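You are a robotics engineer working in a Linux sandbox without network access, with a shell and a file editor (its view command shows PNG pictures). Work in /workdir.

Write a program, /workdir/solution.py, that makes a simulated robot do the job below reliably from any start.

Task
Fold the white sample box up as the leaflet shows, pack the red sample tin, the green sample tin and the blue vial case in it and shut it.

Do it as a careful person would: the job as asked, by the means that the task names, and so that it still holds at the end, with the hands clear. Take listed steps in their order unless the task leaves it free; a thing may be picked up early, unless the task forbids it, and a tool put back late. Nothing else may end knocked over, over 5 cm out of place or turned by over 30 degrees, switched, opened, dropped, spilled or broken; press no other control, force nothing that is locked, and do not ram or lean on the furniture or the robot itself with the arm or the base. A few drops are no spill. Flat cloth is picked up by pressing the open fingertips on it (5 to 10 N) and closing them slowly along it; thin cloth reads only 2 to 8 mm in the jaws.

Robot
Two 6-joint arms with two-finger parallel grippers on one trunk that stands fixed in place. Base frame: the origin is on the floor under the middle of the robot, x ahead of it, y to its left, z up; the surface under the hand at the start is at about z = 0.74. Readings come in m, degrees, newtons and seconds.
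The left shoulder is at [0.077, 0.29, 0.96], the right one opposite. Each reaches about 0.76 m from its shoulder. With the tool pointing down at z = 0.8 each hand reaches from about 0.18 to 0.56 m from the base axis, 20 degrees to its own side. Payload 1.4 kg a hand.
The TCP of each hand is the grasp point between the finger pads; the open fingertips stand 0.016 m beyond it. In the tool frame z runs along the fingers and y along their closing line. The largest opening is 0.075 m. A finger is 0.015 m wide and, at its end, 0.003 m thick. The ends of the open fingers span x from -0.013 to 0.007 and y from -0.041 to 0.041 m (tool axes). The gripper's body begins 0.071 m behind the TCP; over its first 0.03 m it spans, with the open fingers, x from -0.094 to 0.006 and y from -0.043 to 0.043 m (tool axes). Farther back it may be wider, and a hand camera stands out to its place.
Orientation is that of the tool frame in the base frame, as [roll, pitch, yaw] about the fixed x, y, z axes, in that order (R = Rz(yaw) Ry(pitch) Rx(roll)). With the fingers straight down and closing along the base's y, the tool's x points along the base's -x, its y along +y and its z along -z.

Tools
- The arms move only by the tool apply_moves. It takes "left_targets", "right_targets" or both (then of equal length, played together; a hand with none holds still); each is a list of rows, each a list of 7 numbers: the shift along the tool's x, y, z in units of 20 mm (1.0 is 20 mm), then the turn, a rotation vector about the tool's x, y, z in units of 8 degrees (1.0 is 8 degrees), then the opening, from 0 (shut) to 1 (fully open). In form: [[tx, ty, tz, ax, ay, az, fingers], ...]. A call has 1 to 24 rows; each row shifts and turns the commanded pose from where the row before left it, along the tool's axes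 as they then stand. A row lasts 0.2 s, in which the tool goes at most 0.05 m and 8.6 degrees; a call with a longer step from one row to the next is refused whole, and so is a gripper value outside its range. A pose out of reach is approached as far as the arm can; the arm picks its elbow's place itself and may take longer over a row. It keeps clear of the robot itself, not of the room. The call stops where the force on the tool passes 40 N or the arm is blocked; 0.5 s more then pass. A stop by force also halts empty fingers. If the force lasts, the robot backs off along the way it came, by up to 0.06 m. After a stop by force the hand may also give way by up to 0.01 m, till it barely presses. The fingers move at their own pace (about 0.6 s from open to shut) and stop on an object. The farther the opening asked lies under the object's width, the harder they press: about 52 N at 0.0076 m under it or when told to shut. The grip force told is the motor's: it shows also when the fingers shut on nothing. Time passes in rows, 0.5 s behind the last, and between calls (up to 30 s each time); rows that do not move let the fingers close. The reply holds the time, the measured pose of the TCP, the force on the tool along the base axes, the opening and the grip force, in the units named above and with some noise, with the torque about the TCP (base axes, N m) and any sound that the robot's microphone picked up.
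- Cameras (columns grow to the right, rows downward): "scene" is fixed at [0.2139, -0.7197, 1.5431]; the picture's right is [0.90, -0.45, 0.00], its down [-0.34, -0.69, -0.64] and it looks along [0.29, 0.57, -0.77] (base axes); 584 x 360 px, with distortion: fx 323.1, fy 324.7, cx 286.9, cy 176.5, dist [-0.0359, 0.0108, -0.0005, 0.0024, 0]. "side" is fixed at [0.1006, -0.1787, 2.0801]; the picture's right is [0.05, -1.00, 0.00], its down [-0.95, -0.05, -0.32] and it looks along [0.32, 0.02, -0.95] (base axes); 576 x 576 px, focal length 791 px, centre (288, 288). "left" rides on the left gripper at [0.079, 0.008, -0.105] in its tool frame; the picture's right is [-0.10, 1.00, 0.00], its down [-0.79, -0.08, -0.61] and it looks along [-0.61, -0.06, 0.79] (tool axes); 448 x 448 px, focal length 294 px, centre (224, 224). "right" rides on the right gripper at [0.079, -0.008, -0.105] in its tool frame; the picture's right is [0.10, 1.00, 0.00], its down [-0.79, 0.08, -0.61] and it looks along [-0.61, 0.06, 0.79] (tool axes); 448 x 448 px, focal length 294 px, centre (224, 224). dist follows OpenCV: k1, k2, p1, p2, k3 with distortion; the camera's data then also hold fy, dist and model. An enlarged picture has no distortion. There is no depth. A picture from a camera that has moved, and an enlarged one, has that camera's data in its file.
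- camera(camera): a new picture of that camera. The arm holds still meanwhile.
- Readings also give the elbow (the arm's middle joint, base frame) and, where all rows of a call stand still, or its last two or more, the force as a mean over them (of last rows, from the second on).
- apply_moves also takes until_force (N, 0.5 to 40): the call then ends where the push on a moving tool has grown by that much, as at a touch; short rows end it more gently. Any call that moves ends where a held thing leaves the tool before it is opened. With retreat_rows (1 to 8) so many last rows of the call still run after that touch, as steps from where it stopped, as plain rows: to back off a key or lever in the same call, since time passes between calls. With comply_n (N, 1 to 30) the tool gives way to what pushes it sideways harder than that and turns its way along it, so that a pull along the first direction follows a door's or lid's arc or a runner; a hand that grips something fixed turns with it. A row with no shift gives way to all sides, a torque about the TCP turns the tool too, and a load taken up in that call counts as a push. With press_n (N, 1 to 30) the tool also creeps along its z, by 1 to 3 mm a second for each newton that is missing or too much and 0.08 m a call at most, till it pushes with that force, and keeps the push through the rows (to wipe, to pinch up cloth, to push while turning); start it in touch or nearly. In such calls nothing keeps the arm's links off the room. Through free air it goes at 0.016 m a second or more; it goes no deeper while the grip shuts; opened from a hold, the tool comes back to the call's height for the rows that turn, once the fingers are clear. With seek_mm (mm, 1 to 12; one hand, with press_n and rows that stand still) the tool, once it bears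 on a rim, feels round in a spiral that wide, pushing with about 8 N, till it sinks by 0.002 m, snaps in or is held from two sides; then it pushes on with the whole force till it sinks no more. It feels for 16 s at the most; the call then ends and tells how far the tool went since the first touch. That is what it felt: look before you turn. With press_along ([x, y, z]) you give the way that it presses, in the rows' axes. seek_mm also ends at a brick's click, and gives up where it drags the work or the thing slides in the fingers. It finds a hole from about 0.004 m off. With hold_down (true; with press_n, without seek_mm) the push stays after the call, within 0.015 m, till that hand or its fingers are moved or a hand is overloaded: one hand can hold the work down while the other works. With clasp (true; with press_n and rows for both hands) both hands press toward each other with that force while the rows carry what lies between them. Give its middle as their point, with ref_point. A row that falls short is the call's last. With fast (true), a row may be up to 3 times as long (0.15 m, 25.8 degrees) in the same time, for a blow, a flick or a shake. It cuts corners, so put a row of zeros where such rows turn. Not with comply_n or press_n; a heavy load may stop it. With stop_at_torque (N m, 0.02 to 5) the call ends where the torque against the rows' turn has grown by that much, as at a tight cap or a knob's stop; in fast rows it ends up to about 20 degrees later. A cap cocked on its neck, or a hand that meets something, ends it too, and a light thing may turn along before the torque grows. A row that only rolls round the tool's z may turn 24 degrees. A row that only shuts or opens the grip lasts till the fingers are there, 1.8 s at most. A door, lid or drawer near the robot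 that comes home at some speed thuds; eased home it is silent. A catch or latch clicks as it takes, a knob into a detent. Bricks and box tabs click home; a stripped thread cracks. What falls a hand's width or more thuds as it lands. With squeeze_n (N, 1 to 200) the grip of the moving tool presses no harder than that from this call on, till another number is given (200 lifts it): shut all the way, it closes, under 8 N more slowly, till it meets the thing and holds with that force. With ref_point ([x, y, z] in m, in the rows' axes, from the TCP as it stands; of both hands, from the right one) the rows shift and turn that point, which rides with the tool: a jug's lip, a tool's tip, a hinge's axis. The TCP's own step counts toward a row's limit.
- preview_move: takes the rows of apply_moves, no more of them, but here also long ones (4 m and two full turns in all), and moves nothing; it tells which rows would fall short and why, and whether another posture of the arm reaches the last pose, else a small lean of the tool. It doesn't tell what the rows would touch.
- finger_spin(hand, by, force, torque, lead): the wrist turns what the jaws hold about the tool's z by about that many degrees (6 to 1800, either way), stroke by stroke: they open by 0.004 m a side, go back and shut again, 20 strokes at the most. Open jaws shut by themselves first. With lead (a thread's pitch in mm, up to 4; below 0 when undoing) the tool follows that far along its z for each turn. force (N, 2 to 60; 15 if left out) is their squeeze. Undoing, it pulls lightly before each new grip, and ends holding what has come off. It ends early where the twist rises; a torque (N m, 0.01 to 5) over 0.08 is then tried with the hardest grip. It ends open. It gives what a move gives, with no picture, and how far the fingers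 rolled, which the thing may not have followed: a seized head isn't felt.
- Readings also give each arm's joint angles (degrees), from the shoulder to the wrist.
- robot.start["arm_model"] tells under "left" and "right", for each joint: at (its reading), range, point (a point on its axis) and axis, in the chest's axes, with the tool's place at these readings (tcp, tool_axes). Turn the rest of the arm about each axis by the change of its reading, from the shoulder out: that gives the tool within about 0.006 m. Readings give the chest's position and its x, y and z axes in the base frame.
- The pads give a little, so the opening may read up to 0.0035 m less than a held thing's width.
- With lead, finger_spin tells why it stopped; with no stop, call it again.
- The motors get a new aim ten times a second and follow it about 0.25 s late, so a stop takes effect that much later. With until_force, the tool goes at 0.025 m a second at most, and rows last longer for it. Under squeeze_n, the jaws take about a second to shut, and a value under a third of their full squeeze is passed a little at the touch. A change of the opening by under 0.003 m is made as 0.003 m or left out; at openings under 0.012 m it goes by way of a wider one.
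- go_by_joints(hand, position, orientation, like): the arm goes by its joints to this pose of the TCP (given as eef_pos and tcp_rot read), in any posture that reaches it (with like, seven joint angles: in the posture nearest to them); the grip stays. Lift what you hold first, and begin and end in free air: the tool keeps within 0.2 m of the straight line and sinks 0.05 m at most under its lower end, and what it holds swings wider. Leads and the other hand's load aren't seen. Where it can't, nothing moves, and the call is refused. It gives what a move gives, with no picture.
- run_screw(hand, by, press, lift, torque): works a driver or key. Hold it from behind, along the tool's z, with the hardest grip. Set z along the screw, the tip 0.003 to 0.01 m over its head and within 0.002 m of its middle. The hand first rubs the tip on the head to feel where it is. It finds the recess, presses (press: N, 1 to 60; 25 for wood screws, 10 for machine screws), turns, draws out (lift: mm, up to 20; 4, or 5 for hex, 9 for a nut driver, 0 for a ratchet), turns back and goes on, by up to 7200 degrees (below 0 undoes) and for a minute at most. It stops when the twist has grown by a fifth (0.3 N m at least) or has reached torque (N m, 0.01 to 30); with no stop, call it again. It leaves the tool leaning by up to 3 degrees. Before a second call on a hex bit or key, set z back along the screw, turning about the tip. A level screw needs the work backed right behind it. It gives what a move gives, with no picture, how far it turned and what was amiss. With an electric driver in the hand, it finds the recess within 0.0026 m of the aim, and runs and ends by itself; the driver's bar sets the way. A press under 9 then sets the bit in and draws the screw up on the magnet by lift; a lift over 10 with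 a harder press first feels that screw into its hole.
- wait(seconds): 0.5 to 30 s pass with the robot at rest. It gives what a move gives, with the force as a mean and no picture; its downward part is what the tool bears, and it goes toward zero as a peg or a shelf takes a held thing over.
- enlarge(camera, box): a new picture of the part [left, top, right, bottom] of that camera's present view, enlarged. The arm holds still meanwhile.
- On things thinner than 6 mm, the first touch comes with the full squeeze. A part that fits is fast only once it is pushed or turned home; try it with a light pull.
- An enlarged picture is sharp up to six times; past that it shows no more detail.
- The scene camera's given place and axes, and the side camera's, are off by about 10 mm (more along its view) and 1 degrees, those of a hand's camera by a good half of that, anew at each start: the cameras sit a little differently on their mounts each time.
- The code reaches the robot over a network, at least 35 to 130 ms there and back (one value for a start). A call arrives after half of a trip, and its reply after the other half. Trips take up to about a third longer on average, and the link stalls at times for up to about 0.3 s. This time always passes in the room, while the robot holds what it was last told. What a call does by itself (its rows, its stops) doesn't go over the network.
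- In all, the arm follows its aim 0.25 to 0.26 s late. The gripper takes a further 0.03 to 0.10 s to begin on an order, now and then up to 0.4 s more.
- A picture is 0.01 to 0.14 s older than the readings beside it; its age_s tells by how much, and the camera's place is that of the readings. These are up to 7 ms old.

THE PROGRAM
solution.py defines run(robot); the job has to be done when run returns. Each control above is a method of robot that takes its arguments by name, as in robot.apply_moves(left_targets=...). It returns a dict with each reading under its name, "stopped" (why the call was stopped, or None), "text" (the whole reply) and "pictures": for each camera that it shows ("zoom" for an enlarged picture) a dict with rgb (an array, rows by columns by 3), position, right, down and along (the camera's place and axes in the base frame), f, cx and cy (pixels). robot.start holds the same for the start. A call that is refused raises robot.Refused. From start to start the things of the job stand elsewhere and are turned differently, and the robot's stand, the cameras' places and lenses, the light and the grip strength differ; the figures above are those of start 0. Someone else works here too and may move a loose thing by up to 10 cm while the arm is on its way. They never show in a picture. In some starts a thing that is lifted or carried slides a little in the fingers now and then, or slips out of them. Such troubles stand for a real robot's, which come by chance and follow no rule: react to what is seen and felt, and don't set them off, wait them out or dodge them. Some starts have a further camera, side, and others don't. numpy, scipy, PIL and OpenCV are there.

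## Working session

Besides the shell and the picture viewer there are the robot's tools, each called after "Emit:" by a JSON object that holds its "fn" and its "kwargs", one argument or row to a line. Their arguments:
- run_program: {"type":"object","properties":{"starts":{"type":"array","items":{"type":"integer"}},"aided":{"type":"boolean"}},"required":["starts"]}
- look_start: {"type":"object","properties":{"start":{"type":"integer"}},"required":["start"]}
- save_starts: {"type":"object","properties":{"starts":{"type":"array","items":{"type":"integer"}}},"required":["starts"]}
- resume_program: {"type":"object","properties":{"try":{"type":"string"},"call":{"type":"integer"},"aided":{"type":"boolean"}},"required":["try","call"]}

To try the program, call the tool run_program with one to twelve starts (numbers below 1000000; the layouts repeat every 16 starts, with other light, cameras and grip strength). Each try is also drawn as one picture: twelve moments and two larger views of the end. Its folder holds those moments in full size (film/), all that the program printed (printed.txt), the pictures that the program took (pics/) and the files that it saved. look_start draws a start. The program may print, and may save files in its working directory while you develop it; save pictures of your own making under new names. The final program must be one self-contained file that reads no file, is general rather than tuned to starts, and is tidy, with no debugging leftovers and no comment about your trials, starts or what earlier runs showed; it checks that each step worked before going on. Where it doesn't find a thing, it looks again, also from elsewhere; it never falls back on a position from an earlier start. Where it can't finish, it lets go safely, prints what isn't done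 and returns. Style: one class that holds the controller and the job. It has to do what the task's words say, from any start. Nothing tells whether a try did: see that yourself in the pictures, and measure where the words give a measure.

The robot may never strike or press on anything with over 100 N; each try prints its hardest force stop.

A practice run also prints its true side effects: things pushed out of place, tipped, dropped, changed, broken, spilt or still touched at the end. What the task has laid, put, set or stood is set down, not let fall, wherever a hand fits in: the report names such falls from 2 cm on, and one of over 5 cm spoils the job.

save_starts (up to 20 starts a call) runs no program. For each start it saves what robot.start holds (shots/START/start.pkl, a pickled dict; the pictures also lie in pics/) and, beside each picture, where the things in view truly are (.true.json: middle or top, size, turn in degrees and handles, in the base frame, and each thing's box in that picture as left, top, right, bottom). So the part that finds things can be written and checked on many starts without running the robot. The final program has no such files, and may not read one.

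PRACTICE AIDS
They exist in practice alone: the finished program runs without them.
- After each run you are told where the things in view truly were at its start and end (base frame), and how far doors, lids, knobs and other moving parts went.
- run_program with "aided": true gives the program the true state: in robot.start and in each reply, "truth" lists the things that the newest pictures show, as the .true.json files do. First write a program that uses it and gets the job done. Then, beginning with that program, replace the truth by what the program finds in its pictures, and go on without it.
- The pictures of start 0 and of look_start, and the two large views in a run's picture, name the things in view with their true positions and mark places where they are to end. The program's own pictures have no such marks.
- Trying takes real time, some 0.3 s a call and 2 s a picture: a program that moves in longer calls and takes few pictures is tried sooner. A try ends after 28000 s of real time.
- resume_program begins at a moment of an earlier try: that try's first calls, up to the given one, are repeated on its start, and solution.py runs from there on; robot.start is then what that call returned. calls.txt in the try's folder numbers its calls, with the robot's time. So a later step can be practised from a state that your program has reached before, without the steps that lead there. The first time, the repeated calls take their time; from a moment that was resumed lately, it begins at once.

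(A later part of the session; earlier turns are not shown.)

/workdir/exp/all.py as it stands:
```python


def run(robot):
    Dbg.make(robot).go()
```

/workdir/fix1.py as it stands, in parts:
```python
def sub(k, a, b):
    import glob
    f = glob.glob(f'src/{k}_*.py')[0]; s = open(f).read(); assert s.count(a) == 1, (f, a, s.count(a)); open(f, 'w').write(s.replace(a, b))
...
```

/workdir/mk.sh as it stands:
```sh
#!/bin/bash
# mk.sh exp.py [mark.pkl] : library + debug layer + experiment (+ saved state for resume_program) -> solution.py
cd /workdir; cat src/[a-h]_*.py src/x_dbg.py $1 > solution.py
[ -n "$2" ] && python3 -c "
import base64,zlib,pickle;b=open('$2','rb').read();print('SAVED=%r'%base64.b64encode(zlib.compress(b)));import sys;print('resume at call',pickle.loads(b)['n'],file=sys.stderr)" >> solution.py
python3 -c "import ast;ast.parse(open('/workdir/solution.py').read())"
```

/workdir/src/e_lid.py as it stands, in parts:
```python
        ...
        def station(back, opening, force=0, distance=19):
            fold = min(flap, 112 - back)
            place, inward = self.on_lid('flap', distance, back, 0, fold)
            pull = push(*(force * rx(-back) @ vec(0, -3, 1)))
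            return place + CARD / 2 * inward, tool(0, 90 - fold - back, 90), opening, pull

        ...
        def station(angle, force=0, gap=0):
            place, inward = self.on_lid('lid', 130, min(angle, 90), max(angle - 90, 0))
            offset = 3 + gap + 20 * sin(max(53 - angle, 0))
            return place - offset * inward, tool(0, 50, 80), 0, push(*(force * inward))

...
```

```bash
cd /workdir && cat src/d_fold.py
```

```text
    # ------------------------------------------------------------ holding and moving the blank

    def hold(self, hand, spot, turn, force=17):
        """Has a hand's shut fingers press the card down at spot, unless they do so already."""
        if self.arms[hand].holds != spot:
            self.park(OTHER[hand])
            self.lift_off(hand)
            self.approach(hand, vec(*spot, 65), turn, 0)
            self.move({hand: [vec(*spot, 25), *landing(vec(*spot, CARD + 1), push(z=-force))]}, step=15)
            self.arms[hand].holds = spot

    def lift_off(self, hand):
        """Takes a hand's load off and raises it above the box's walls."""
        place, other = self.aim(hand)[0], self.aim(RIGHT)[0]
        self.arms[hand].holds = None
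        if place[2] < 65:
            paths = {hand: [(None, None, None, push()), vec(*place[:2], 72)]}
            # The right forearm lies over the left wrist.
            if hand == LEFT and other[2] > 65 and norm((other - place)[:2]) < 150:
                paths[RIGHT] = [other + (0, -50, 0)]
            self.move(paths, step=35, rest=1)

    def park(self, hand):
        """Takes a hand out of the other's way."""
        place, turn = self.to_box(PARKED[hand], DOWN)
        self.lift_off(hand)
        if norm(self.aim(hand)[0] - place) > 25:
            self.move({hand: [(self.aim(hand)[0] + 30 * UP, None, None, push()), (place, turn, FULL_OPENING)]},
                      step=40, swing=8.3)

    def slide(self, goal):
        """Slides the box to goal (x, y in the base frame) under the right hand's fingertips, which slip a little."""
        self.berth, traction = goal, .75
        for stroke in range(5):
            if norm(goal - self.mean[:2]) < 11:
                return True
            self.park(LEFT)
            turn, shift = tool(-self.mean[3]), vec(*(goal - self.mean[:2]), 0) @ self.box_frame()[1]
            for spot in (vec(0, -20, CARD), vec(-30, -30, CARD), vec(-50, -35, CARD), vec(0, -180, CARD)):
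                if self.leeway(RIGHT, (spot, turn), (spot + shift / traction, turn)) > 4:
                    break
            if stroke == 0:
                self.approach(RIGHT, spot + 65 * UP, turn, FULL_OPENING)
            start, shift = self.mean[:2].copy(), vec(*(goal - self.mean[:2]), 0) @ self.box_frame()[1]
            along = shift / norm(shift)
            self.move({RIGHT: [spot + 65 * UP, spot + 25 * UP, *landing(spot, push(z=-12))]}, step=18)
            landed = self.tip(RIGHT)[0]
            self.move({RIGHT: [(None, None, None, push(*(5 * along[:2]), -12)), spot + shift / traction + 4 * along]},
                      step=6, rest=1)   # any faster, the fingertips chatter
            moved = self.tip(RIGHT)[0] - landed
            self.trace(RIGHT, 'slid')
            self.move({RIGHT: [(landed * UP + (landed + moved) * (1 - UP), None, None, push(z=-8))]})
            self.lift_off(RIGHT)
            self.mean[:2] += traction * (self.box_frame()[1] @ moved)[:2]
            self.loosen_box(4 + .15 * norm(shift), 2 + .03 * norm(shift))
            if not self.look(RIGHT, wide=True).good:
                break
            traction = np.clip(norm(self.mean[:2] - start) / max(norm(moved), 1), .55, 1)
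        return norm(goal - self.mean[:2]) < 11

    def moor(self, berth):
        """Slides the box to a berth unless it lies near enough to that to be worked on."""
        self.berth, away = berth, self.mean[:2] - berth
        return (-13 < away[0] < 13 and abs(away[1]) < 28) or self.slide(berth)

    def carry(self, side, goal):
        """Takes the box by a raised side wall and slides it to goal (x, y, yaw in the base frame)."""
        self.berth, start = goal[:2], self.mean[[0, 1, 3]]
        if norm(goal[:2] - start[:2]) < 10 and abs(goal[2] - start[2]) < 4:
            return True
        self.park(LEFT)
        out, place, turn = rz(CREASES[side][1])[:, 0], vec(*CREASES[side][0], 22), tool(90) @ ry(-12)
        self.approach(RIGHT, place + 6 * out + 50 * UP, turn, 60, {side: 4})
        self.move({RIGHT: [place + 6 * out, (place + 2 * out, None, 25), (place, None, 0)]},
                  step=12, rest=4, squeeze_n=45)
        self.trace(RIGHT, 'gripped')
        if self.width(RIGHT) > .8:
            start = self.mean[[0, 1, 3]]
            count = int(max(norm(goal[:2] - start[:2]) / 15, abs(goal[2] - start[2]) / 3)) + 2
            self.loosen_box(5, 2)
            self.move({RIGHT: [self.to_box(vec(x, y, self.mean[2]) + rz(yaw) @ (place + 2 * UP), rz(yaw) @ turn)
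                               for x, y, yaw in np.linspace(start, goal, count)[1:]]}, rest=2)
            self.mean[[0, 1, 3]] = goal
        self.move({RIGHT: [(place + 3 * out, None, 20), (place + 8 * out, None, 50), (), place + 8 * out + 60 * UP]},
                  rest=1, squeeze_n=200)
        self.gauge(RIGHT, side, (70,))
        return norm(goal[:2] - self.mean[:2]) < 16 and abs(goal[2] - self.mean[3]) < 6

    # ------------------------------------------------------------ folding

    def pinch(self, name):
        """Lifts a flat panel's edge well off the table with one hand.

        One pad is closed against the panel's edge while the other fingertip, pressed on the card, slides
        just over the crease. The hand then rolls about the crease and takes the panel along.
        """
        if self.folds[name] > 13:
            return True
        hand = LEFT if name == 'inner' else RIGHT
        spot, outward, length, slant = CREASES[name]
        out, hinge = rz(outward)[:, 0], vec(*spot, CARD)
        tug = 4 * (outward != 0)    # at the far panels the arm has no force to spare for a tug

        def station(inset, lean, width, opening=None, force=21, share=1., inward=0):
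            along = out * cos(lean) + UP * sin(lean)
            return (hinge - inset * out + along * width / 2, tool((outward + 90) % 180, lean, outward) @ ry(-skew),
                    opening or width, push(*(-force * UP - inward * along), at=-along * width / 2 * share))

        if outward == 0 and self.posture(hand, hinge + 22 * out, tool(90))[0][2] < STRETCHED:
            self.slide(self.mean[:2] + (-10, -25))
        # A lean along the crease can spare the wrist, but it weakens the bite.
        lesser = sorted(product(range(34, 48, 2), (0, 8, 16, 24)), key=lambda way: way[1] - 1.1 * way[0])
        for roll, skew in [(54, 0), (50, 0), *lesser]:
            if self.leeway(hand, station(10, -3, length + 15), station(-3, roll, length - 5)) > 2.5:
                break
        for (tilt, inset), height in zip(np.roll(BITES, -(self.round // 2), 0) + (slant, 0), (85, 55, 55)):
            span = length - 2 + inset
            self.moor(self.berth)
            self.park(OTHER[hand])
            down = station(10, tilt, length + 15, force=15, share=.2)
            self.approach(hand, down[0] + 55 * UP, down[1], FULL_OPENING, {name: 3},
                          self.guesses(name, (20, 40) if self.round else ()), height)
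            if self.folds[name] > 18:
                return True
            self.move({hand: [(down[0] + 25 * UP, *down[1:3]), *landing(down[0], down[3])]}, step=15)
            self.move({hand: [station(min(10, width - length + 2), tilt, width, force=15, share=.2)
                              for width in np.linspace(length + 15, span, 6)[1:]]}, rest=1)
            self.move({hand: [station(inset, tilt, span, span + 4, share=.7)]}, rest=1)
            self.move({hand: [station(inset, tilt, span, span - 8, share=.7, inward=tug)]}, rest=4, squeeze_n=12)
            self.trace(hand, f'bite {name} {roll} {skew} {tilt}')
            lean = 0
            if self.width(hand) > length - 7.5 and self.grip(hand) > 4:
                lean = roll
                self.move({hand: [station(inset, part, span, span - 8, inward=tug)
                                  for part in np.linspace(tilt, roll, 25)[1:]]})
                self.call('wait', seconds=1.5)
                self.trace(hand, 'roll')
            held = lean and self.grip(hand) > 3.5
            # The load comes off first, or the opening jaws would drive the inner fingertip into the card.
            self.move({hand: [station(inset, lean, span, span - 8, 12), (),
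                              station(inset, lean, span + 3, span + 4, 10),
                              station(inset, lean, span + 6, span + 11, 10)]}, rest=1)
            free = station(inset, lean, span + 6, span + 11, 0)
            self.move({hand: [free, free[0] + 16 * UP, (down[0] + 60 * UP, down[1], FULL_OPENING)]},
                      step=30, swing=8, rest=1, squeeze_n=200)
            self.loosen_box(4, 1)
            self.folds[name] = set_angle(roll) - 2 if held else min(lean, 10)
            if self.gauge(hand, name, (0, 20, 40)) > (13 if held else 18):
                return True
        return False

    def sweep(self, name):
        """Pushes a lifted panel far over with a fingertip of the right hand, sets the crease and eases it back."""
        way, (outward, length) = SWEEPS[name], CREASES[name][1:3]
        if self.folds[name] >= way.least:
            return True
        if not self.pinch(name):
            return False
        self.moor(self.berth)
        self.hold(LEFT, *way.holder)
        out, hinge = rz(outward)[:, 0], vec(*way.spot, CARD / 2)

        def station(fold, share=1):
            along, normal = out * cos(fold) + UP * sin(fold), out * sin(fold) - UP * cos(fold)
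            force = np.interp(fold, (60, 90, 163), (2.5, 4.5, 7.5)) + way.extra * np.clip((fold - 135) / 20, 0, 1.3)
            force *= share * np.clip((fold - angle) / max(10, angle - 20), 0, 1)
            turn = rot(np.cross(UP, out) * np.interp(fold, (90, 135), (0, way.lean))) @ way.turn
            if fold < 90:
                depth = min(np.interp(fold, (65, 90), (15, 10)), max(length * sin(fold) * .47, 6))
                place, normal = hinge + length * along + CARD / 2 * normal - depth * UP + way.offset * out, out
            else:
                place = hinge + (length - 10) * along + (CARD / 2 + way.offset * sin(fold)) * normal
            finger = turn[:, 1] * way.opening / 2
            return place - finger, turn, way.opening, push(*(-force * normal), at=finger)

        angle = self.folds[name]
        self.approach(RIGHT, station(angle)[0] + 22 * out + 55 * UP, way.turn, way.opening, {name: 4},
                      self.guesses(name, range(0, 100, 20) if self.round else ()))
        angle = self.folds[name]
        if angle < 9:
            return False
        start, peak = station(angle)[0], way.peak + 4 * (angle > way.least - 12)
        self.move({RIGHT: [start + 22 * out + 20 * UP, start + 18 * out + 11 * UP, start + 15 * out + 7 * UP]},
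                  step=12, rest=1)
        self.trace(RIGHT, 'high')
        self.move({RIGHT: [start + 12 * out + 4 * UP, start + 8 * out + 2 * UP, start + 4 * out + UP]},
                  step=12, rest=1, mend=.6)
        self.trace(RIGHT, 'low')
        legs = np.r_[angle, np.linspace(angle + 10, peak, int((peak - angle) / 22) + 2)]
        for first, last in zip(legs, legs[1:]):
            self.move({RIGHT: [station(fold) for fold in np.linspace(first, last, 4)[1:]]}, step=8, mend=.6)
            self.trace(RIGHT, f'leg {last:.0f}')
            if norm(self.lag(RIGHT)) > 22:
                peak = max(first, angle)
                break
        else:
            self.move({RIGHT: [()]}, rest=19, mend=.6)
            self.trace(RIGHT, 'peak')
        back = max(set_angle(peak) - 20, 10)
        above = station(back)[0] + 8 * out + 50 * UP     # the panel doesn't show edge on, so open jaws then go inward
        easing = [station(fold, 0) for fold in np.linspace(peak, back, 7)]
        self.move({RIGHT: [*easing, above, above - way.opening * out]}, step=15, rest=1)
        self.loosen_box(3, 1.5)
        self.folds[name] = max(set_angle(peak) + 3, angle)
        ears = [ear for ear in NAMES if PANELS[ear][0] == name]
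        self.folds.update({ear: min(self.folds[ear], -30) for ear in ears if self.folds[ear] < 20 and peak > 145})
        return self.gauge(RIGHT, name, range(0, 101, 20), **dict.fromkeys(ears, 8)) >= way.least

    def fold_ear(self, which, end):
        """Takes an ear by its faces and turns it in about its crease, while the side wall stays upright."""
        side, ear = which + ' side', f'{which} {end} ear'
        across, along = 1 if which == 'far' else -1, 1 if end == 'front' else -1
        hand, peak, least = (LEFT, 154, 83) if end == 'front' else (RIGHT, 160, 88)
        if self.folds[ear] >= least:
            return True
        peak += 5 * (self.folds[ear] > least - 12)
        self.hold(OTHER[hand], *(((0, -150), tool(0, 20, 70), 20) if hand == LEFT else ON_BASE))

        def spot(fold, radius=38):
            return vec(across * (86.5 - radius * sin(fold)), along * (78.2 + radius * cos(fold)), 31)

        def station(fold, opening):
            return spot(fold), tool(across * along * (fold - 90)) @ ry(-14 * (across > 0) * fold / peak), opening

        def beside():
            """Where the open jaws come down round the ear."""
            if self.folds[ear] > first:
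                return spot(self.folds[ear])
            inward = spot(first + 1) - spot(first - 1)
            return spot(self.folds[ear], 40) + 8 * inward / norm(inward)

        first = next((fold for fold in (0, 8, 16) if self.leeway(hand, station(fold, 0)) > 4), 24)
        place, turn, opening = station(max(first, self.folds[ear]), 54)
        self.approach(hand, place + 50 * UP, turn, opening, {side: 3, ear: 8},
                      self.guesses(ear, range(-30, 100, 20) if self.round else ()))
        around, first = beside(), max(first, self.folds[ear])
        self.move({hand: [(around + 32 * UP, station(first, 0)[1]), around + 22 * UP, around + 8 * UP, around]},
                  step=12, rest=1)
        self.move({hand: [((around + spot(first)) / 2, None, 30), station(first, 12)]}, step=8, rest=1)
        self.clench(hand, 0, 22)
        self.trace(hand, 'ear held')
        held = self.width(hand) > 1.8
        if held:
            self.move({hand: [station(fold, 0) for fold in np.linspace(first, peak, 18)[1:]]}, swing=8)
            self.call('wait', seconds=4)
            self.trace(hand, 'ear peak')
            held = self.width(hand) > 1.8
            self.move({hand: [station(fold, 0) for fold in np.linspace(peak, set_angle(peak) + 3, 8)[1:]]}, swing=8)
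            self.folds[ear] = set_angle(peak)
        place = self.aim(hand)[0]   # the ear is looked at from beside it, since it doesn't show edge on
        self.move({hand: [(None, None, 25), (), place + 32 * UP, (place + (0, 45 * along, 55), None, 50)]},
                  rest=1, squeeze_n=200)
        self.loosen_box(2, 1)
        return self.gauge(hand, ear, (72,) if held else range(-30, 100, 20), **{side: 2}) >= least

    def roll_front(self):
        """Raises the front wall, rolls its inner wall over the ears and presses the tabs home."""
        self.hold(RIGHT, (-40, -10), tool(0, 30, 80))
        if self.folds['front'] > 0:     # the wall has been rolled before, and has sprung back or stuck
            guesses = [dict(zip(WALL, folds)) for folds in ((51, 24, 72), (53, 6, 72), (53, 6, 50), (53, 6, 32),
                                                            (28, 4, 24), (4, 2, 18), (88, 52, 122), (88, 15, 105))]
            self.approach(LEFT, vec(ROLL_X, 165, 105), ROLL_TURN, 0, dict.fromkeys(WALL, 4), guesses, 105)
        else:
            self.approach(LEFT, vec(ROLL_X, 198, 70), ROLL_TURN, 0, {'inner': 4})
        front, top, inner = (self.folds[name] for name in WALL)
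        self.folds['front'] = max(front, 1)
        if top + inner < 55:
            self.tumble_wall(max(front, 0), inner)
        else:
            self.embrace_wall(front)
        return self.press_tabs()

    def tumble_wall(self, raised, lifted):
        """Pushes on the lifted inner wall, which raises the front wall first and then goes over and down."""
        def station(front, top, inner, depth, opening, force):
            """One fingertip on the inner wall; a negative opening is the other's gap to the front wall."""
            frame, total = panel_frames({'front': front, 'top': top, 'inner': inner})['inner'], front + top + inner
            if total < 90:
                place, along = frame[0] @ vec(ROLL_X, 185, 0) + frame[1] + vec(0, 3.5, -depth), vec(0, -1, 0)
            else:
                place, along = frame[0] @ vec(ROLL_X, 183.9 - depth, 0) + frame[1], vec(0, -sin(total), cos(total))
                place = place + vec(0, np.interp(total, (150, 210), (3, 0)), 0)
            opening = opening if opening > 0 else 83.1 - opening - place[1]
            return place + (0, opening / 2, 0), ROLL_TURN, opening, push(*(force * along))

        parts, grip = np.linspace(raised / 97, 1, 17), np.clip(46.4 * sin(lifted) / 2, 6, 10)
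        path = [station(97 * part, 13 * min(1, 3 * part), np.interp(part, parts[[0, -1]], (lifted, 58)),
                        np.interp(part, (.2, .5), (grip, 10)), np.interp(part, (.15, .75), (.1, 58)), 3)
                for part in parts]
        start = path[0][0]
        self.move({LEFT: [(start + (0, gap, height), None, path[0][2])
                          for gap, height in ((20, 16), (16, 8), (11, 3), (5, 1))]}, step=12, rest=1, squeeze_n=200)
        self.trace(LEFT, 'low')
        self.move({LEFT: path}, step=10)
        self.trace(LEFT, 'over')
        down = (96, 70, 14, 4), (96, 80, 12, 4), (96, 90, 10, 5), (94, 100, 8, 6), (94, 110, 6, 7), (94, 120, 4, 7)
        self.move({LEFT: [station(front, 13, inner, 9, -gap, force) for front, inner, gap, force in down]},
                  step=8, rest=1)
        self.trace(LEFT, 'down')

    def embrace_wall(self, raised):
        """One fingertip holds the front wall upright while the other brings the already bent inner wall down."""
        def station(front, tilt, opening, force, press=0):
            along, inward, span = rx(front)[:, 1], rx(front)[:, 2], vec(0, -cos(tilt), sin(tilt))
            return (vec(ROLL_X, 81.6, CARD / 2) + 28 * along - CARD / 2 * inward + opening / 2 * span,
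                    rx(-tilt) @ ROLL_TURN, opening,
                    push(*(force * inward), at=-opening / 2 * span) + push(z=-press, at=opening / 2 * span))

        start = station(raised, 42, FULL_OPENING, 0)
        self.move({LEFT: [(start[0] + rx(raised) @ (0, away, -gap), *start[1:3])
                          for away, gap in ((60, 12), (25, 12), (6, 8), (0, 3))]},
                  step=15, rest=1, squeeze_n=200)
        self.trace(LEFT, 'low')
        self.move({LEFT: [station(front, 42, FULL_OPENING, 4) for front in np.linspace(raised, 92, 6)]}, step=10)
        self.move({LEFT: [station(92, 42, 60, 4), station(92, 36, 54, 4)]}, rest=1)
        self.trace(LEFT, 'over')
        self.move({LEFT: [station(92, tilt, opening, 3, press) for tilt, opening, press in (
            (30, 50, 1), (24, 47, 2), (18, 44, 3), (12, 41, 4), (6, 38, 5), (0, 34, 6))]}, step=8, rest=1)
        self.trace(LEFT, 'down')

    def press_tabs(self):
        """Squeezes the rolled wall between the left hand's fingers and presses it down till its tabs click."""
        self.move({LEFT: [(vec(ROLL_X, 73, 24), ROLL_TURN, 22, push(z=-5))]}, rest=1)
        heard = self.move({LEFT: [(vec(ROLL_X, 78, 24), ROLL_TURN, 0, push(z=-3))]}, rest=4)
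        self.trace(LEFT, 'squeezed')
        doubled = self.width(LEFT) < 14
        heard += self.move({LEFT: [(None, None, max(13, self.width(LEFT)))]}, rest=3)
        # The gripper's body now lies over the middle of the ridge and presses it down.
        for height, force in ((20, 6), (16, 12), (14, 18), (12, 24), (12, 24), (11, 26), (10, 27)) if doubled else ():
            heard += self.move({LEFT: [(vec(ROLL_X, 76, height), ROLL_TURN, 13, push(z=-force, at=(110, 0, 35)))]},
                               step=6, rest=2)
            if force > 20:
                heard += self.move({LEFT: [(None, None, 0)]}, rest=4) + self.move({LEFT: [(None, None, 13)]}, rest=3)
            self.trace(LEFT, 'pressed')
            if heard.count('click') >= 2:
                break
        self.move({LEFT: [(None, None, self.width(LEFT) + 18, push())]}, rest=2)
        self.move({LEFT: [self.aim(LEFT)[0] + 60 * UP]})
        self.loosen_box(3, 1.5)
        if heard.count('click') < 2:
            return False
        self.folds.update(dict.fromkeys((*WALL, 'far side', 'near side', 'far front ear', 'near front ear'), 89.5))
        return True
```

```bash
cd /workdir && cp -r src old/v096 2>/dev/null; python3 - <<'E'
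exec(open('fix1.py').read().split("sub('a'")[0])
sub('d', """        tug = 4 * (outward != 0)    # at the far panels the arm has no force to spare for a tug
""", """        tug = 4 * (outward != 0)    # at the far panels the arm has no force to spare for a tug
        sliding, seated = (10, 14) if outward == 180 else (15, 21)  # at the near ones it is stiff, and bears on less
""")
sub('d', "down = station(10, tilt, length + 15, force=15, share=.2)", "down = station(10, tilt, length + 15, force=sliding, share=.2)")
sub('d', "tilt, width, force=15, share=.2)", "tilt, width, force=sliding, share=.2)")
sub('d', "[station(inset, tilt, span, span + 4, share=.7)]", "[station(inset, tilt, span, span + 4, seated, share=.7)]")
E
./mk.sh exp/all.py; cat src/e_lid.py src/g_job.py
```

```text
    # ------------------------------------------------------------ the lid

    @staticmethod
    def on_lid(name, distance, back, lid, flap=0):
        """A point on the outer face of the lid or its flap, that far from the crease, and the face's inward normal."""
        turn, shift = panel_frames({'back': back, 'lid': lid, 'flap': flap})[name]
        return turn @ vec(0, PANELS[name][1][1] - distance, 0) + shift, turn[:, 2]

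    def lift_lid(self, peak=57):
        """Takes the upright flap by its faces and lifts the lid and the back wall about the base's crease."""
        def station(back, opening, force=0, distance=19):
            fold = min(flap, 112 - back)
            place, inward = self.on_lid('flap', distance, back, 0, fold)
            pull = push(*(force * rx(-back) @ vec(0, -3, 1)))
            return place + CARD / 2 * inward, tool(0, 90 - fold - back, 90), opening, pull

        if self.folds['back'] + self.folds['lid'] > 11:
            return True
        self.hold(LEFT, (0, 5), tool(0, 30, -70))
        flap = self.folds['flap']
        self.approach(RIGHT, *station(0, 40, distance=75)[:3], {'flap': 3, 'back': 3 if self.round else .1},
                      self.guesses('back', LIFTED if self.round else ()))
        if self.folds['back'] + self.folds['lid'] > 11:
            return True
        flap = self.folds['flap']
        self.move({RIGHT: [station(0, 40, distance=30), station(0, 40), station(0, 14)]}, step=12, rest=1)
        self.clench(RIGHT, 0, 20)
        self.trace(RIGHT, 'flap held')
        rest = 0
        if self.width(RIGHT) > 1.8:
            rest = set_angle(peak) + 2
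            self.move({RIGHT: [station(back, 0, 1) for back in np.linspace(0, peak, 13)[1:]]}, rest=8)
            self.trace(RIGHT, 'lifted')
            self.move({RIGHT: [station(back, 0) for back in np.linspace(peak, rest, 6)[1:]]})
        self.move({RIGHT: [station(rest, 30), (), station(rest, 30, distance=80)]}, rest=1, squeeze_n=200)
        self.folds['back'] = max(rest - 14, 0)
        return self.gauge(RIGHT, 'back', LIFTED, lid=2, flap=3) + self.folds['lid'] > 11

    def raise_lid(self):
        """Pushes the lifted lid over the upright from behind, sets both its creases and eases it back."""
        def station(angle, force=0, gap=0):
            place, inward = self.on_lid('lid', 130, min(angle, 90), max(angle - 90, 0))
            offset = 3 + gap + 20 * sin(max(53 - angle, 0))
            return place - offset * inward, tool(0, 50, 80), 0, push(*(force * inward))

        if not self.lift_lid():
            return False
        self.hold(LEFT, (0, 5), tool(0, 30, -70))
        rest = self.folds['back'] + self.folds['lid']
        start = station(rest, gap=12)
        self.travel(RIGHT, start[0] + (0, -60, 30), *start[1:3], height=130 + rest)
        self.move({RIGHT: [start[0] + (0, -35, 5), start,
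                           *(station(angle, .8) for angle in np.linspace(rest, 120, 18))]})
        self.call('wait', seconds=4)
        self.trace(RIGHT, 'peak')
        self.move({RIGHT: [*(station(angle) for angle in np.linspace(114, 48, 10)), station(48)[0] + (0, -50, 0),
                           (BEHIND_LID, tool(0, 45, 90), FULL_OPENING)]}, rest=1)
        self.folds.update(back=43, lid=12)
        self.view_lid(({'back': 5, 'lid': 0}, {'back': 23, 'lid': 3}))
        return self.folds['back'] > 30

    def view_lid(self, guesses):
        """Measures how the back wall and the lid stand (as believed or as guessed); True if the box is shut."""
        self.lift_off(LEFT)
        self.approach(LEFT, *OVERVIEW, {'back': 3, 'lid': 3, 'flap': 3}, [{}, *guesses])
        return self.folds['back'] > 80 and self.folds['back'] + self.folds['lid'] > 174

    def swing_lid(self):
        """The right hand brings the lid over till one fingertip is on it and the other behind the back wall."""
        def jaws(back, lid, force, gap=0):
            place, inward = self.on_lid('lid', 57, back, lid)
            place = place - (0, gap, 0) - FULL_OPENING / 2 * vec(0, cos(45), sin(45))
            return vec(*place[:2], max(place[2], 38)), tool(0, 45, 90), FULL_OPENING, push(*(force * inward))

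        def stop(force, gap=0):
            return vec(0, 85 + gap, 28), tool(0, 45, -90), 0, push(y=-force)

        self.approach(LEFT, stop(0, 15)[0] + 60 * UP, *stop(0)[1:3])
        back, lid = self.folds['back'], self.folds['lid']
        start = jaws(back, lid, 0, 32)
        self.move({RIGHT: [(vec(0, *self.aim(RIGHT)[0][1:]), *start[1:3])]})
        self.move({LEFT: [stop(0, 15), stop(0, 5), stop(0)],
                   RIGHT: [start[0] + (0, -40, 15), start[0] + (0, -15, 0), start]}, rest=1)
        self.trace(RIGHT, 'behind')
        for way in ([(fold, lid, 1.5) for fold in np.linspace(back, 90, 8)],
                    [(90, fold, 2) for fold in np.linspace(lid, 62, 8)]):
            stations = [jaws(*pose) for pose in way]
            self.move({RIGHT: stations, LEFT: [stop(station[3][1] / 2) for station in stations]}, step=10, rest=1)
            self.trace(RIGHT, 'over')
        self.move({RIGHT: [self.aim(RIGHT)[0] + (0, 4, 0)]}, rest=1)
        self.folds.update({'back': 90, 'lid': 60, 'far back ear': 91, 'near back ear': 91})
        self.move({LEFT: [stop(0, 30), vec(0, 125, 135)]}, rest=1)
        self.loosen_box(4, 1.5)
        fit = self.look(LEFT, {'lid': 5, 'flap': 4}, [{'lid': fold} for fold in (60, 48, 72, 36)])
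        return fit.good and 42 < self.folds['lid'] < 72

    def tuck_flap(self):
        """The left hand spans the lid's front corner, bends the flap in and leads it into the box."""
        rest, lid = self.folds['flap'], self.folds['lid']
        backing = self.aim(RIGHT)[3]

        def corner(fold, flap, gap=0):
            upper, down = self.on_lid('lid', 122, 90, fold)
            lower, inward = self.on_lid('flap', 24, 90, fold, flap)
            span = lower - upper - gap / 2 * inward
            lean = max(np.degrees(np.arctan2(-span[2], span[1])), -6)
            return (upper + span / 2 - gap * down, tool(0, lean, -90), norm(span),
                    push(*(.11 * max(flap - rest, 0) * inward + (gap == 0) * down)))

        first, middle = corner(lid, rest, 16), max(lid, 65)
        self.move({LEFT: [self.aim(LEFT)[0] + 30 * UP, (first[0] + (0, 10, 20), *first[1:3]), first,
                          corner(lid, rest, 7)]}, step=15, rest=1)
        self.trace(LEFT, 'near')
        for way in ([(lid, rest), ((lid + middle) / 2, rest + 5), (middle, rest + 10)],
                    [(middle, flap) for flap in np.linspace(rest + 15, 110, 5)],
                    [(fold, 110) for fold in (70, 73, 76)], [(78, 110), (80, 107), (82, 102)]):
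            stations = [corner(*pose) for pose in way]
            counter = [(None, None, None, backing + push(y=-station[3][1])) for station in stations]
            self.move({LEFT: stations, RIGHT: counter}, step=8, rest=1)
            self.trace(LEFT, 'tuck')
        upper = self.on_lid('lid', 122, 90, 82)[0]
        self.move({LEFT: [(upper + (0, 18, 0), tool(0), 36, push(z=-1))], RIGHT: [(None, None, None, backing)]}, rest=1)
        self.trace(LEFT, 'above')
        # One fingertip comes to rest on the front wall's ridge, so the other leaves the lid flush with it.
        self.move({LEFT: [(vec(0, 58, height), tool(0), 36, push(z=-force))
                          for height, force in ((66, 1), (59, 2), (53, 3), (51, 6))]}, step=8, rest=1)
        self.trace(LEFT, 'pressed')
        self.move({RIGHT: [(self.aim(RIGHT)[0] + (0, -60, 30), None, None, push()), BEHIND_LID]})
        self.call('wait', seconds=3)
        self.trace(LEFT, 'pressed')
        self.move({LEFT: [(None, None, None, push()), vec(0, 70, 90)]})
        self.call('wait', seconds=3)

    def shut_lid(self):
        """Shuts the lid with its wings and flap inside, and sees that it stays so."""
        flap = min(self.folds['flap'], 76)
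        sprung = [{'back': back, 'lid': lid, 'flap': flap}
                  for back, lid in ((86, 80), (85, 66), (75, 52), (60, 42), (54, 28), (43, 11))]
        if self.round:
            self.park(RIGHT)
        if self.view_lid(sprung if self.round else [{'back': 32}]):
            return True
        if not self.swing_lid():
            return False
        self.tuck_flap()
        self.loosen_box(5, 2)
        self.folds.update(back=88, lid=92, flap=86)
        return self.view_lid(sprung)

    # ------------------------------------------------------------ the job

    def fixed_views(self):
        return [make_view(self.call('camera', camera=name)['pictures'][name])
                for name in ('side', 'scene') if name in self.cameras]

    def survey(self):
        """Finds the flat blank and the table's edge, and calibrates both hands on the blank."""
        views = self.fixed_views()
        finds = [(view, *find_blank(view)) for view in views]
        finds = [(view, pose) for view, score, pose in finds if score > .5]
        if not finds:
            self.park(RIGHT)
            self.park(LEFT)
            return False
        self.mean[[0, 1, 3]] = finds[0][1]
        self.cov[:4], self.cov[:, :4] = 0, 0
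        self.cov[:4, :4] = np.diag(vec(*[12 if len(finds) > 1 else 25] * 2, 2, 1.5) ** 2)
        margin = max(find_table_edge(*found) for found in finds) if len(finds) == 1 else find_table_edge(*finds[0])
        self.park(LEFT)
        for hand, shoulder, spot, lean in ((RIGHT, SHOULDER * (1, -1), (-20, -40, 90), 0),
                                           (LEFT, SHOULDER, (-30, 130, 120), 25)):
            place, turn = self.to_base(spot + vec(0, -10, 5) * self.round, tool(-15 * self.round, lean, -70))
            place[:2] = shoulder + (place[:2] - shoulder) * min(1, 450 / norm(place[:2] - shoulder))
            self.travel(hand, *self.to_box(place, turn), FULL_OPENING, rest=3)
            if not self.look(hand, wide=True).good:
                return False
            if hand == RIGHT:
                self.park(RIGHT)
        self.edge = min(self.mean[0] - margin, 320)
        return True

    def plan_route(self):
        """Which side wall is raised first and where that is done, where the second is, and where the rest is folded."""
        x, y, yaw = self.mean[[0, 1, 3]]
        self.edge = min(self.edge, *(item.place[0] - 30 for item in self.items.values()))
        farther = max(self.edge - 296, 0)   # the near creases have to be on the table while they are pressed
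        route = Record(first='far side', second='near side', straight=vec(404 + farther, -100 - .6 * farther, 0),
                       bench=vec(max(390, self.edge + 88), -8, 0))
        route.nearer, reachable = vec(404, route.straight[1]), 402
        if yaw > 3 and x > 395:
            route.first, route.second = route.second, route.first
            reachable = max(318 + .6 * yaw, self.edge + 26) - (rz(yaw) @ vec(*CREASES['near side'][0], 0))[0]
        x = min(x, reachable)
        if y < -142:    # on its way to the left the blank has to pass in front of the leaflet
            x, y = min(x, FREE_DEPTH - (SAMPLES[:, 1:3] @ rz(yaw)[0, :2]).max()), -130
        if route.first == 'far side':   # the right hand has to reach beyond it
            beyond, turn = rz(yaw) @ vec(162, -45, 85), rz(yaw) @ SWEEPS['far side'].turn
            while x > 330 and self.leeway(RIGHT, self.to_box(beyond + (x, y, TABLE), turn)) < 5:
                x, y = x - 5, y - 5 * (y > -130)
        route.drawn, route.stage = vec(x, min(y, self.mean[1]), yaw), vec(x, y, yaw)
        stops = self.mean[[0, 1, 3]], route.drawn, route.stage, route.straight, route.bench
        route.poses = np.vstack([np.linspace(*ends, 6)[1:] for ends in zip(stops, stops[1:])])
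        return route

    def recover(self):
        """Puts back what is held, raises both hands and takes their present poses as the commanded ones."""
        for hand in (RIGHT, LEFT):
            with suppress(Mishap):
                if hand == LEFT and self.held:
                    self.move({hand: [(None, None, None, push()), (), ()]})
                else:
                    opening = min(self.width(hand) + 15, FULL_OPENING)
                    self.move({hand: [(None, None, opening, push()), (), ()]}, squeeze_n=200)
            with suppress(Mishap):
                self.move({hand: [self.aim(hand)[0] + np.clip(95 - self.tip(hand)[0][2], 10, 80) * UP]})
            self.arms[hand].holds = None
            self.take_over(hand)
        self.loosen_box(8, 3)
        self.stopped = False
        if self.held:
            place, turn = self.taken_from
            with suppress(Mishap):
                self.travel(LEFT, place + 60 * UP, turn, 0)
                self.set_down(place, turn)
            self.held = None
            self.recover()

    def part_arms(self):
        """Parks both hands, whichever can get away first."""
        for hand in (RIGHT, LEFT, RIGHT):
            try:
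                self.park(hand)
            except Mishap:
                self.recover()

    def relocate(self):
        """Seeks the box from afar once it has been missed."""
        with suppress(Mishap):
            if max(self.folds.values()) < 10:
                self.survey()
            else:
                self.park(RIGHT)
                self.loosen_box(20, 8)
                self.view_lid([{'back': 75, 'lid': 52}, {'back': 56, 'lid': 35}] if self.folds['back'] > 30 else [])
        if self.stopped:
            self.recover()

    def attempt(self, what, step, *arguments, tries=8):
        """Does a step, and does it again till its own check shows that it has worked."""
        trouble = 'its check failed'
        for self.round in range(tries):
            self.trace(None, what)
            try:
                done = step(*arguments)
            except (Mishap, self.robot.Refused) as mishap:
                done, trouble, self.stopped = False, mishap, True
                self.trace(None, f'MISHAP {mishap}')
                if "robot's body" in str(mishap):
                    self.berth = self.mean[:2] + (18, 0)
            if self.stopped:
                self.recover()
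                if 'other arm' in str(trouble):
                    self.part_arms()
            if done:
                return
            if self.lost and self.edge:
                self.relocate()
        raise RuntimeError(f'could not {what}: {trouble}')

    def clearing(self, poses):
        """The steps that take the items out of the way of the box at these poses, the nearest first."""
        for name in sorted(ITEMS, key=lambda name: norm(self.items[name].place[:2] - SHOULDER)):
            yield f'move the {name} out of the way', self.clear_away, name, poses

    def steps(self):
        """The job's steps in their order: what each is, its method and its arguments."""
        yield 'find the blank', self.survey
        yield 'find the items', self.review
        route = self.plan_route()
        yield from self.clearing(route.poses)
        yield 'draw the blank near', self.slide, route.drawn[:2]
        yield 'slide the blank along the table', self.slide, route.stage[:2]
        yield f'raise the {route.first}', self.sweep, route.first
        yield 'set the box straight', self.carry, route.first, route.straight
        for name in ('near side', 'near wing'):
            yield f'break the crease of the {name}', self.pinch, name
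        yield 'draw the box within reach', self.moor, route.nearer
        for name in ('far side', 'far wing', 'flap'):
            yield f'break the crease of the {name}', self.pinch, name
        for name in (route.second, route.first):
            yield f'raise the {name}', self.sweep, name
        yield 'find the items again', self.review
        yield from self.clearing(np.linspace(route.straight, route.bench, 6))
        yield 'bring the box toward the left hand', self.carry, 'near side', route.bench
        yield 'break the crease of the inner wall', self.pinch, 'inner'
        for end in ('back', 'front'):
            for which in ('far', 'near'):
                yield f'fold in the {which} {end} ear', self.fold_ear, which, end
        yield 'roll the front wall over the ears', self.roll_front
        for name in ('near wing', 'far wing', 'flap'):
            yield f'fold the {name}', self.sweep, name
        yield 'raise the lid', self.raise_lid
        for name in ITEMS:
            yield f'pack the {name}', self.pack, name
        yield 'see that all is in the box', self.check_contents
        yield 'shut the lid', self.shut_lid

    def undone(self):
        """What is left of the job while the lid is not shut."""
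        if self.folds['back'] < 30:
            yield 'folding the box up'
        yield from (f'packing the {name}' for name in ITEMS if name not in self.items or not self.in_box(name))
        yield 'shutting the lid'

    def work(self):
        """Does the job; whatever ends it, the hands let go and move clear."""
        try:
            for hand in self.arms:
                self.take_over(hand)
            for what, step, *arguments in self.steps():
                self.attempt(what, step, *arguments)
            print('The box is folded, packed and shut.')
        except Exception as trouble:
            print(f'Stopped: {trouble}. Not done: {", ".join(self.undone())}.')
        with suppress(self.robot.Refused):
            self.recover()
            self.part_arms()
```

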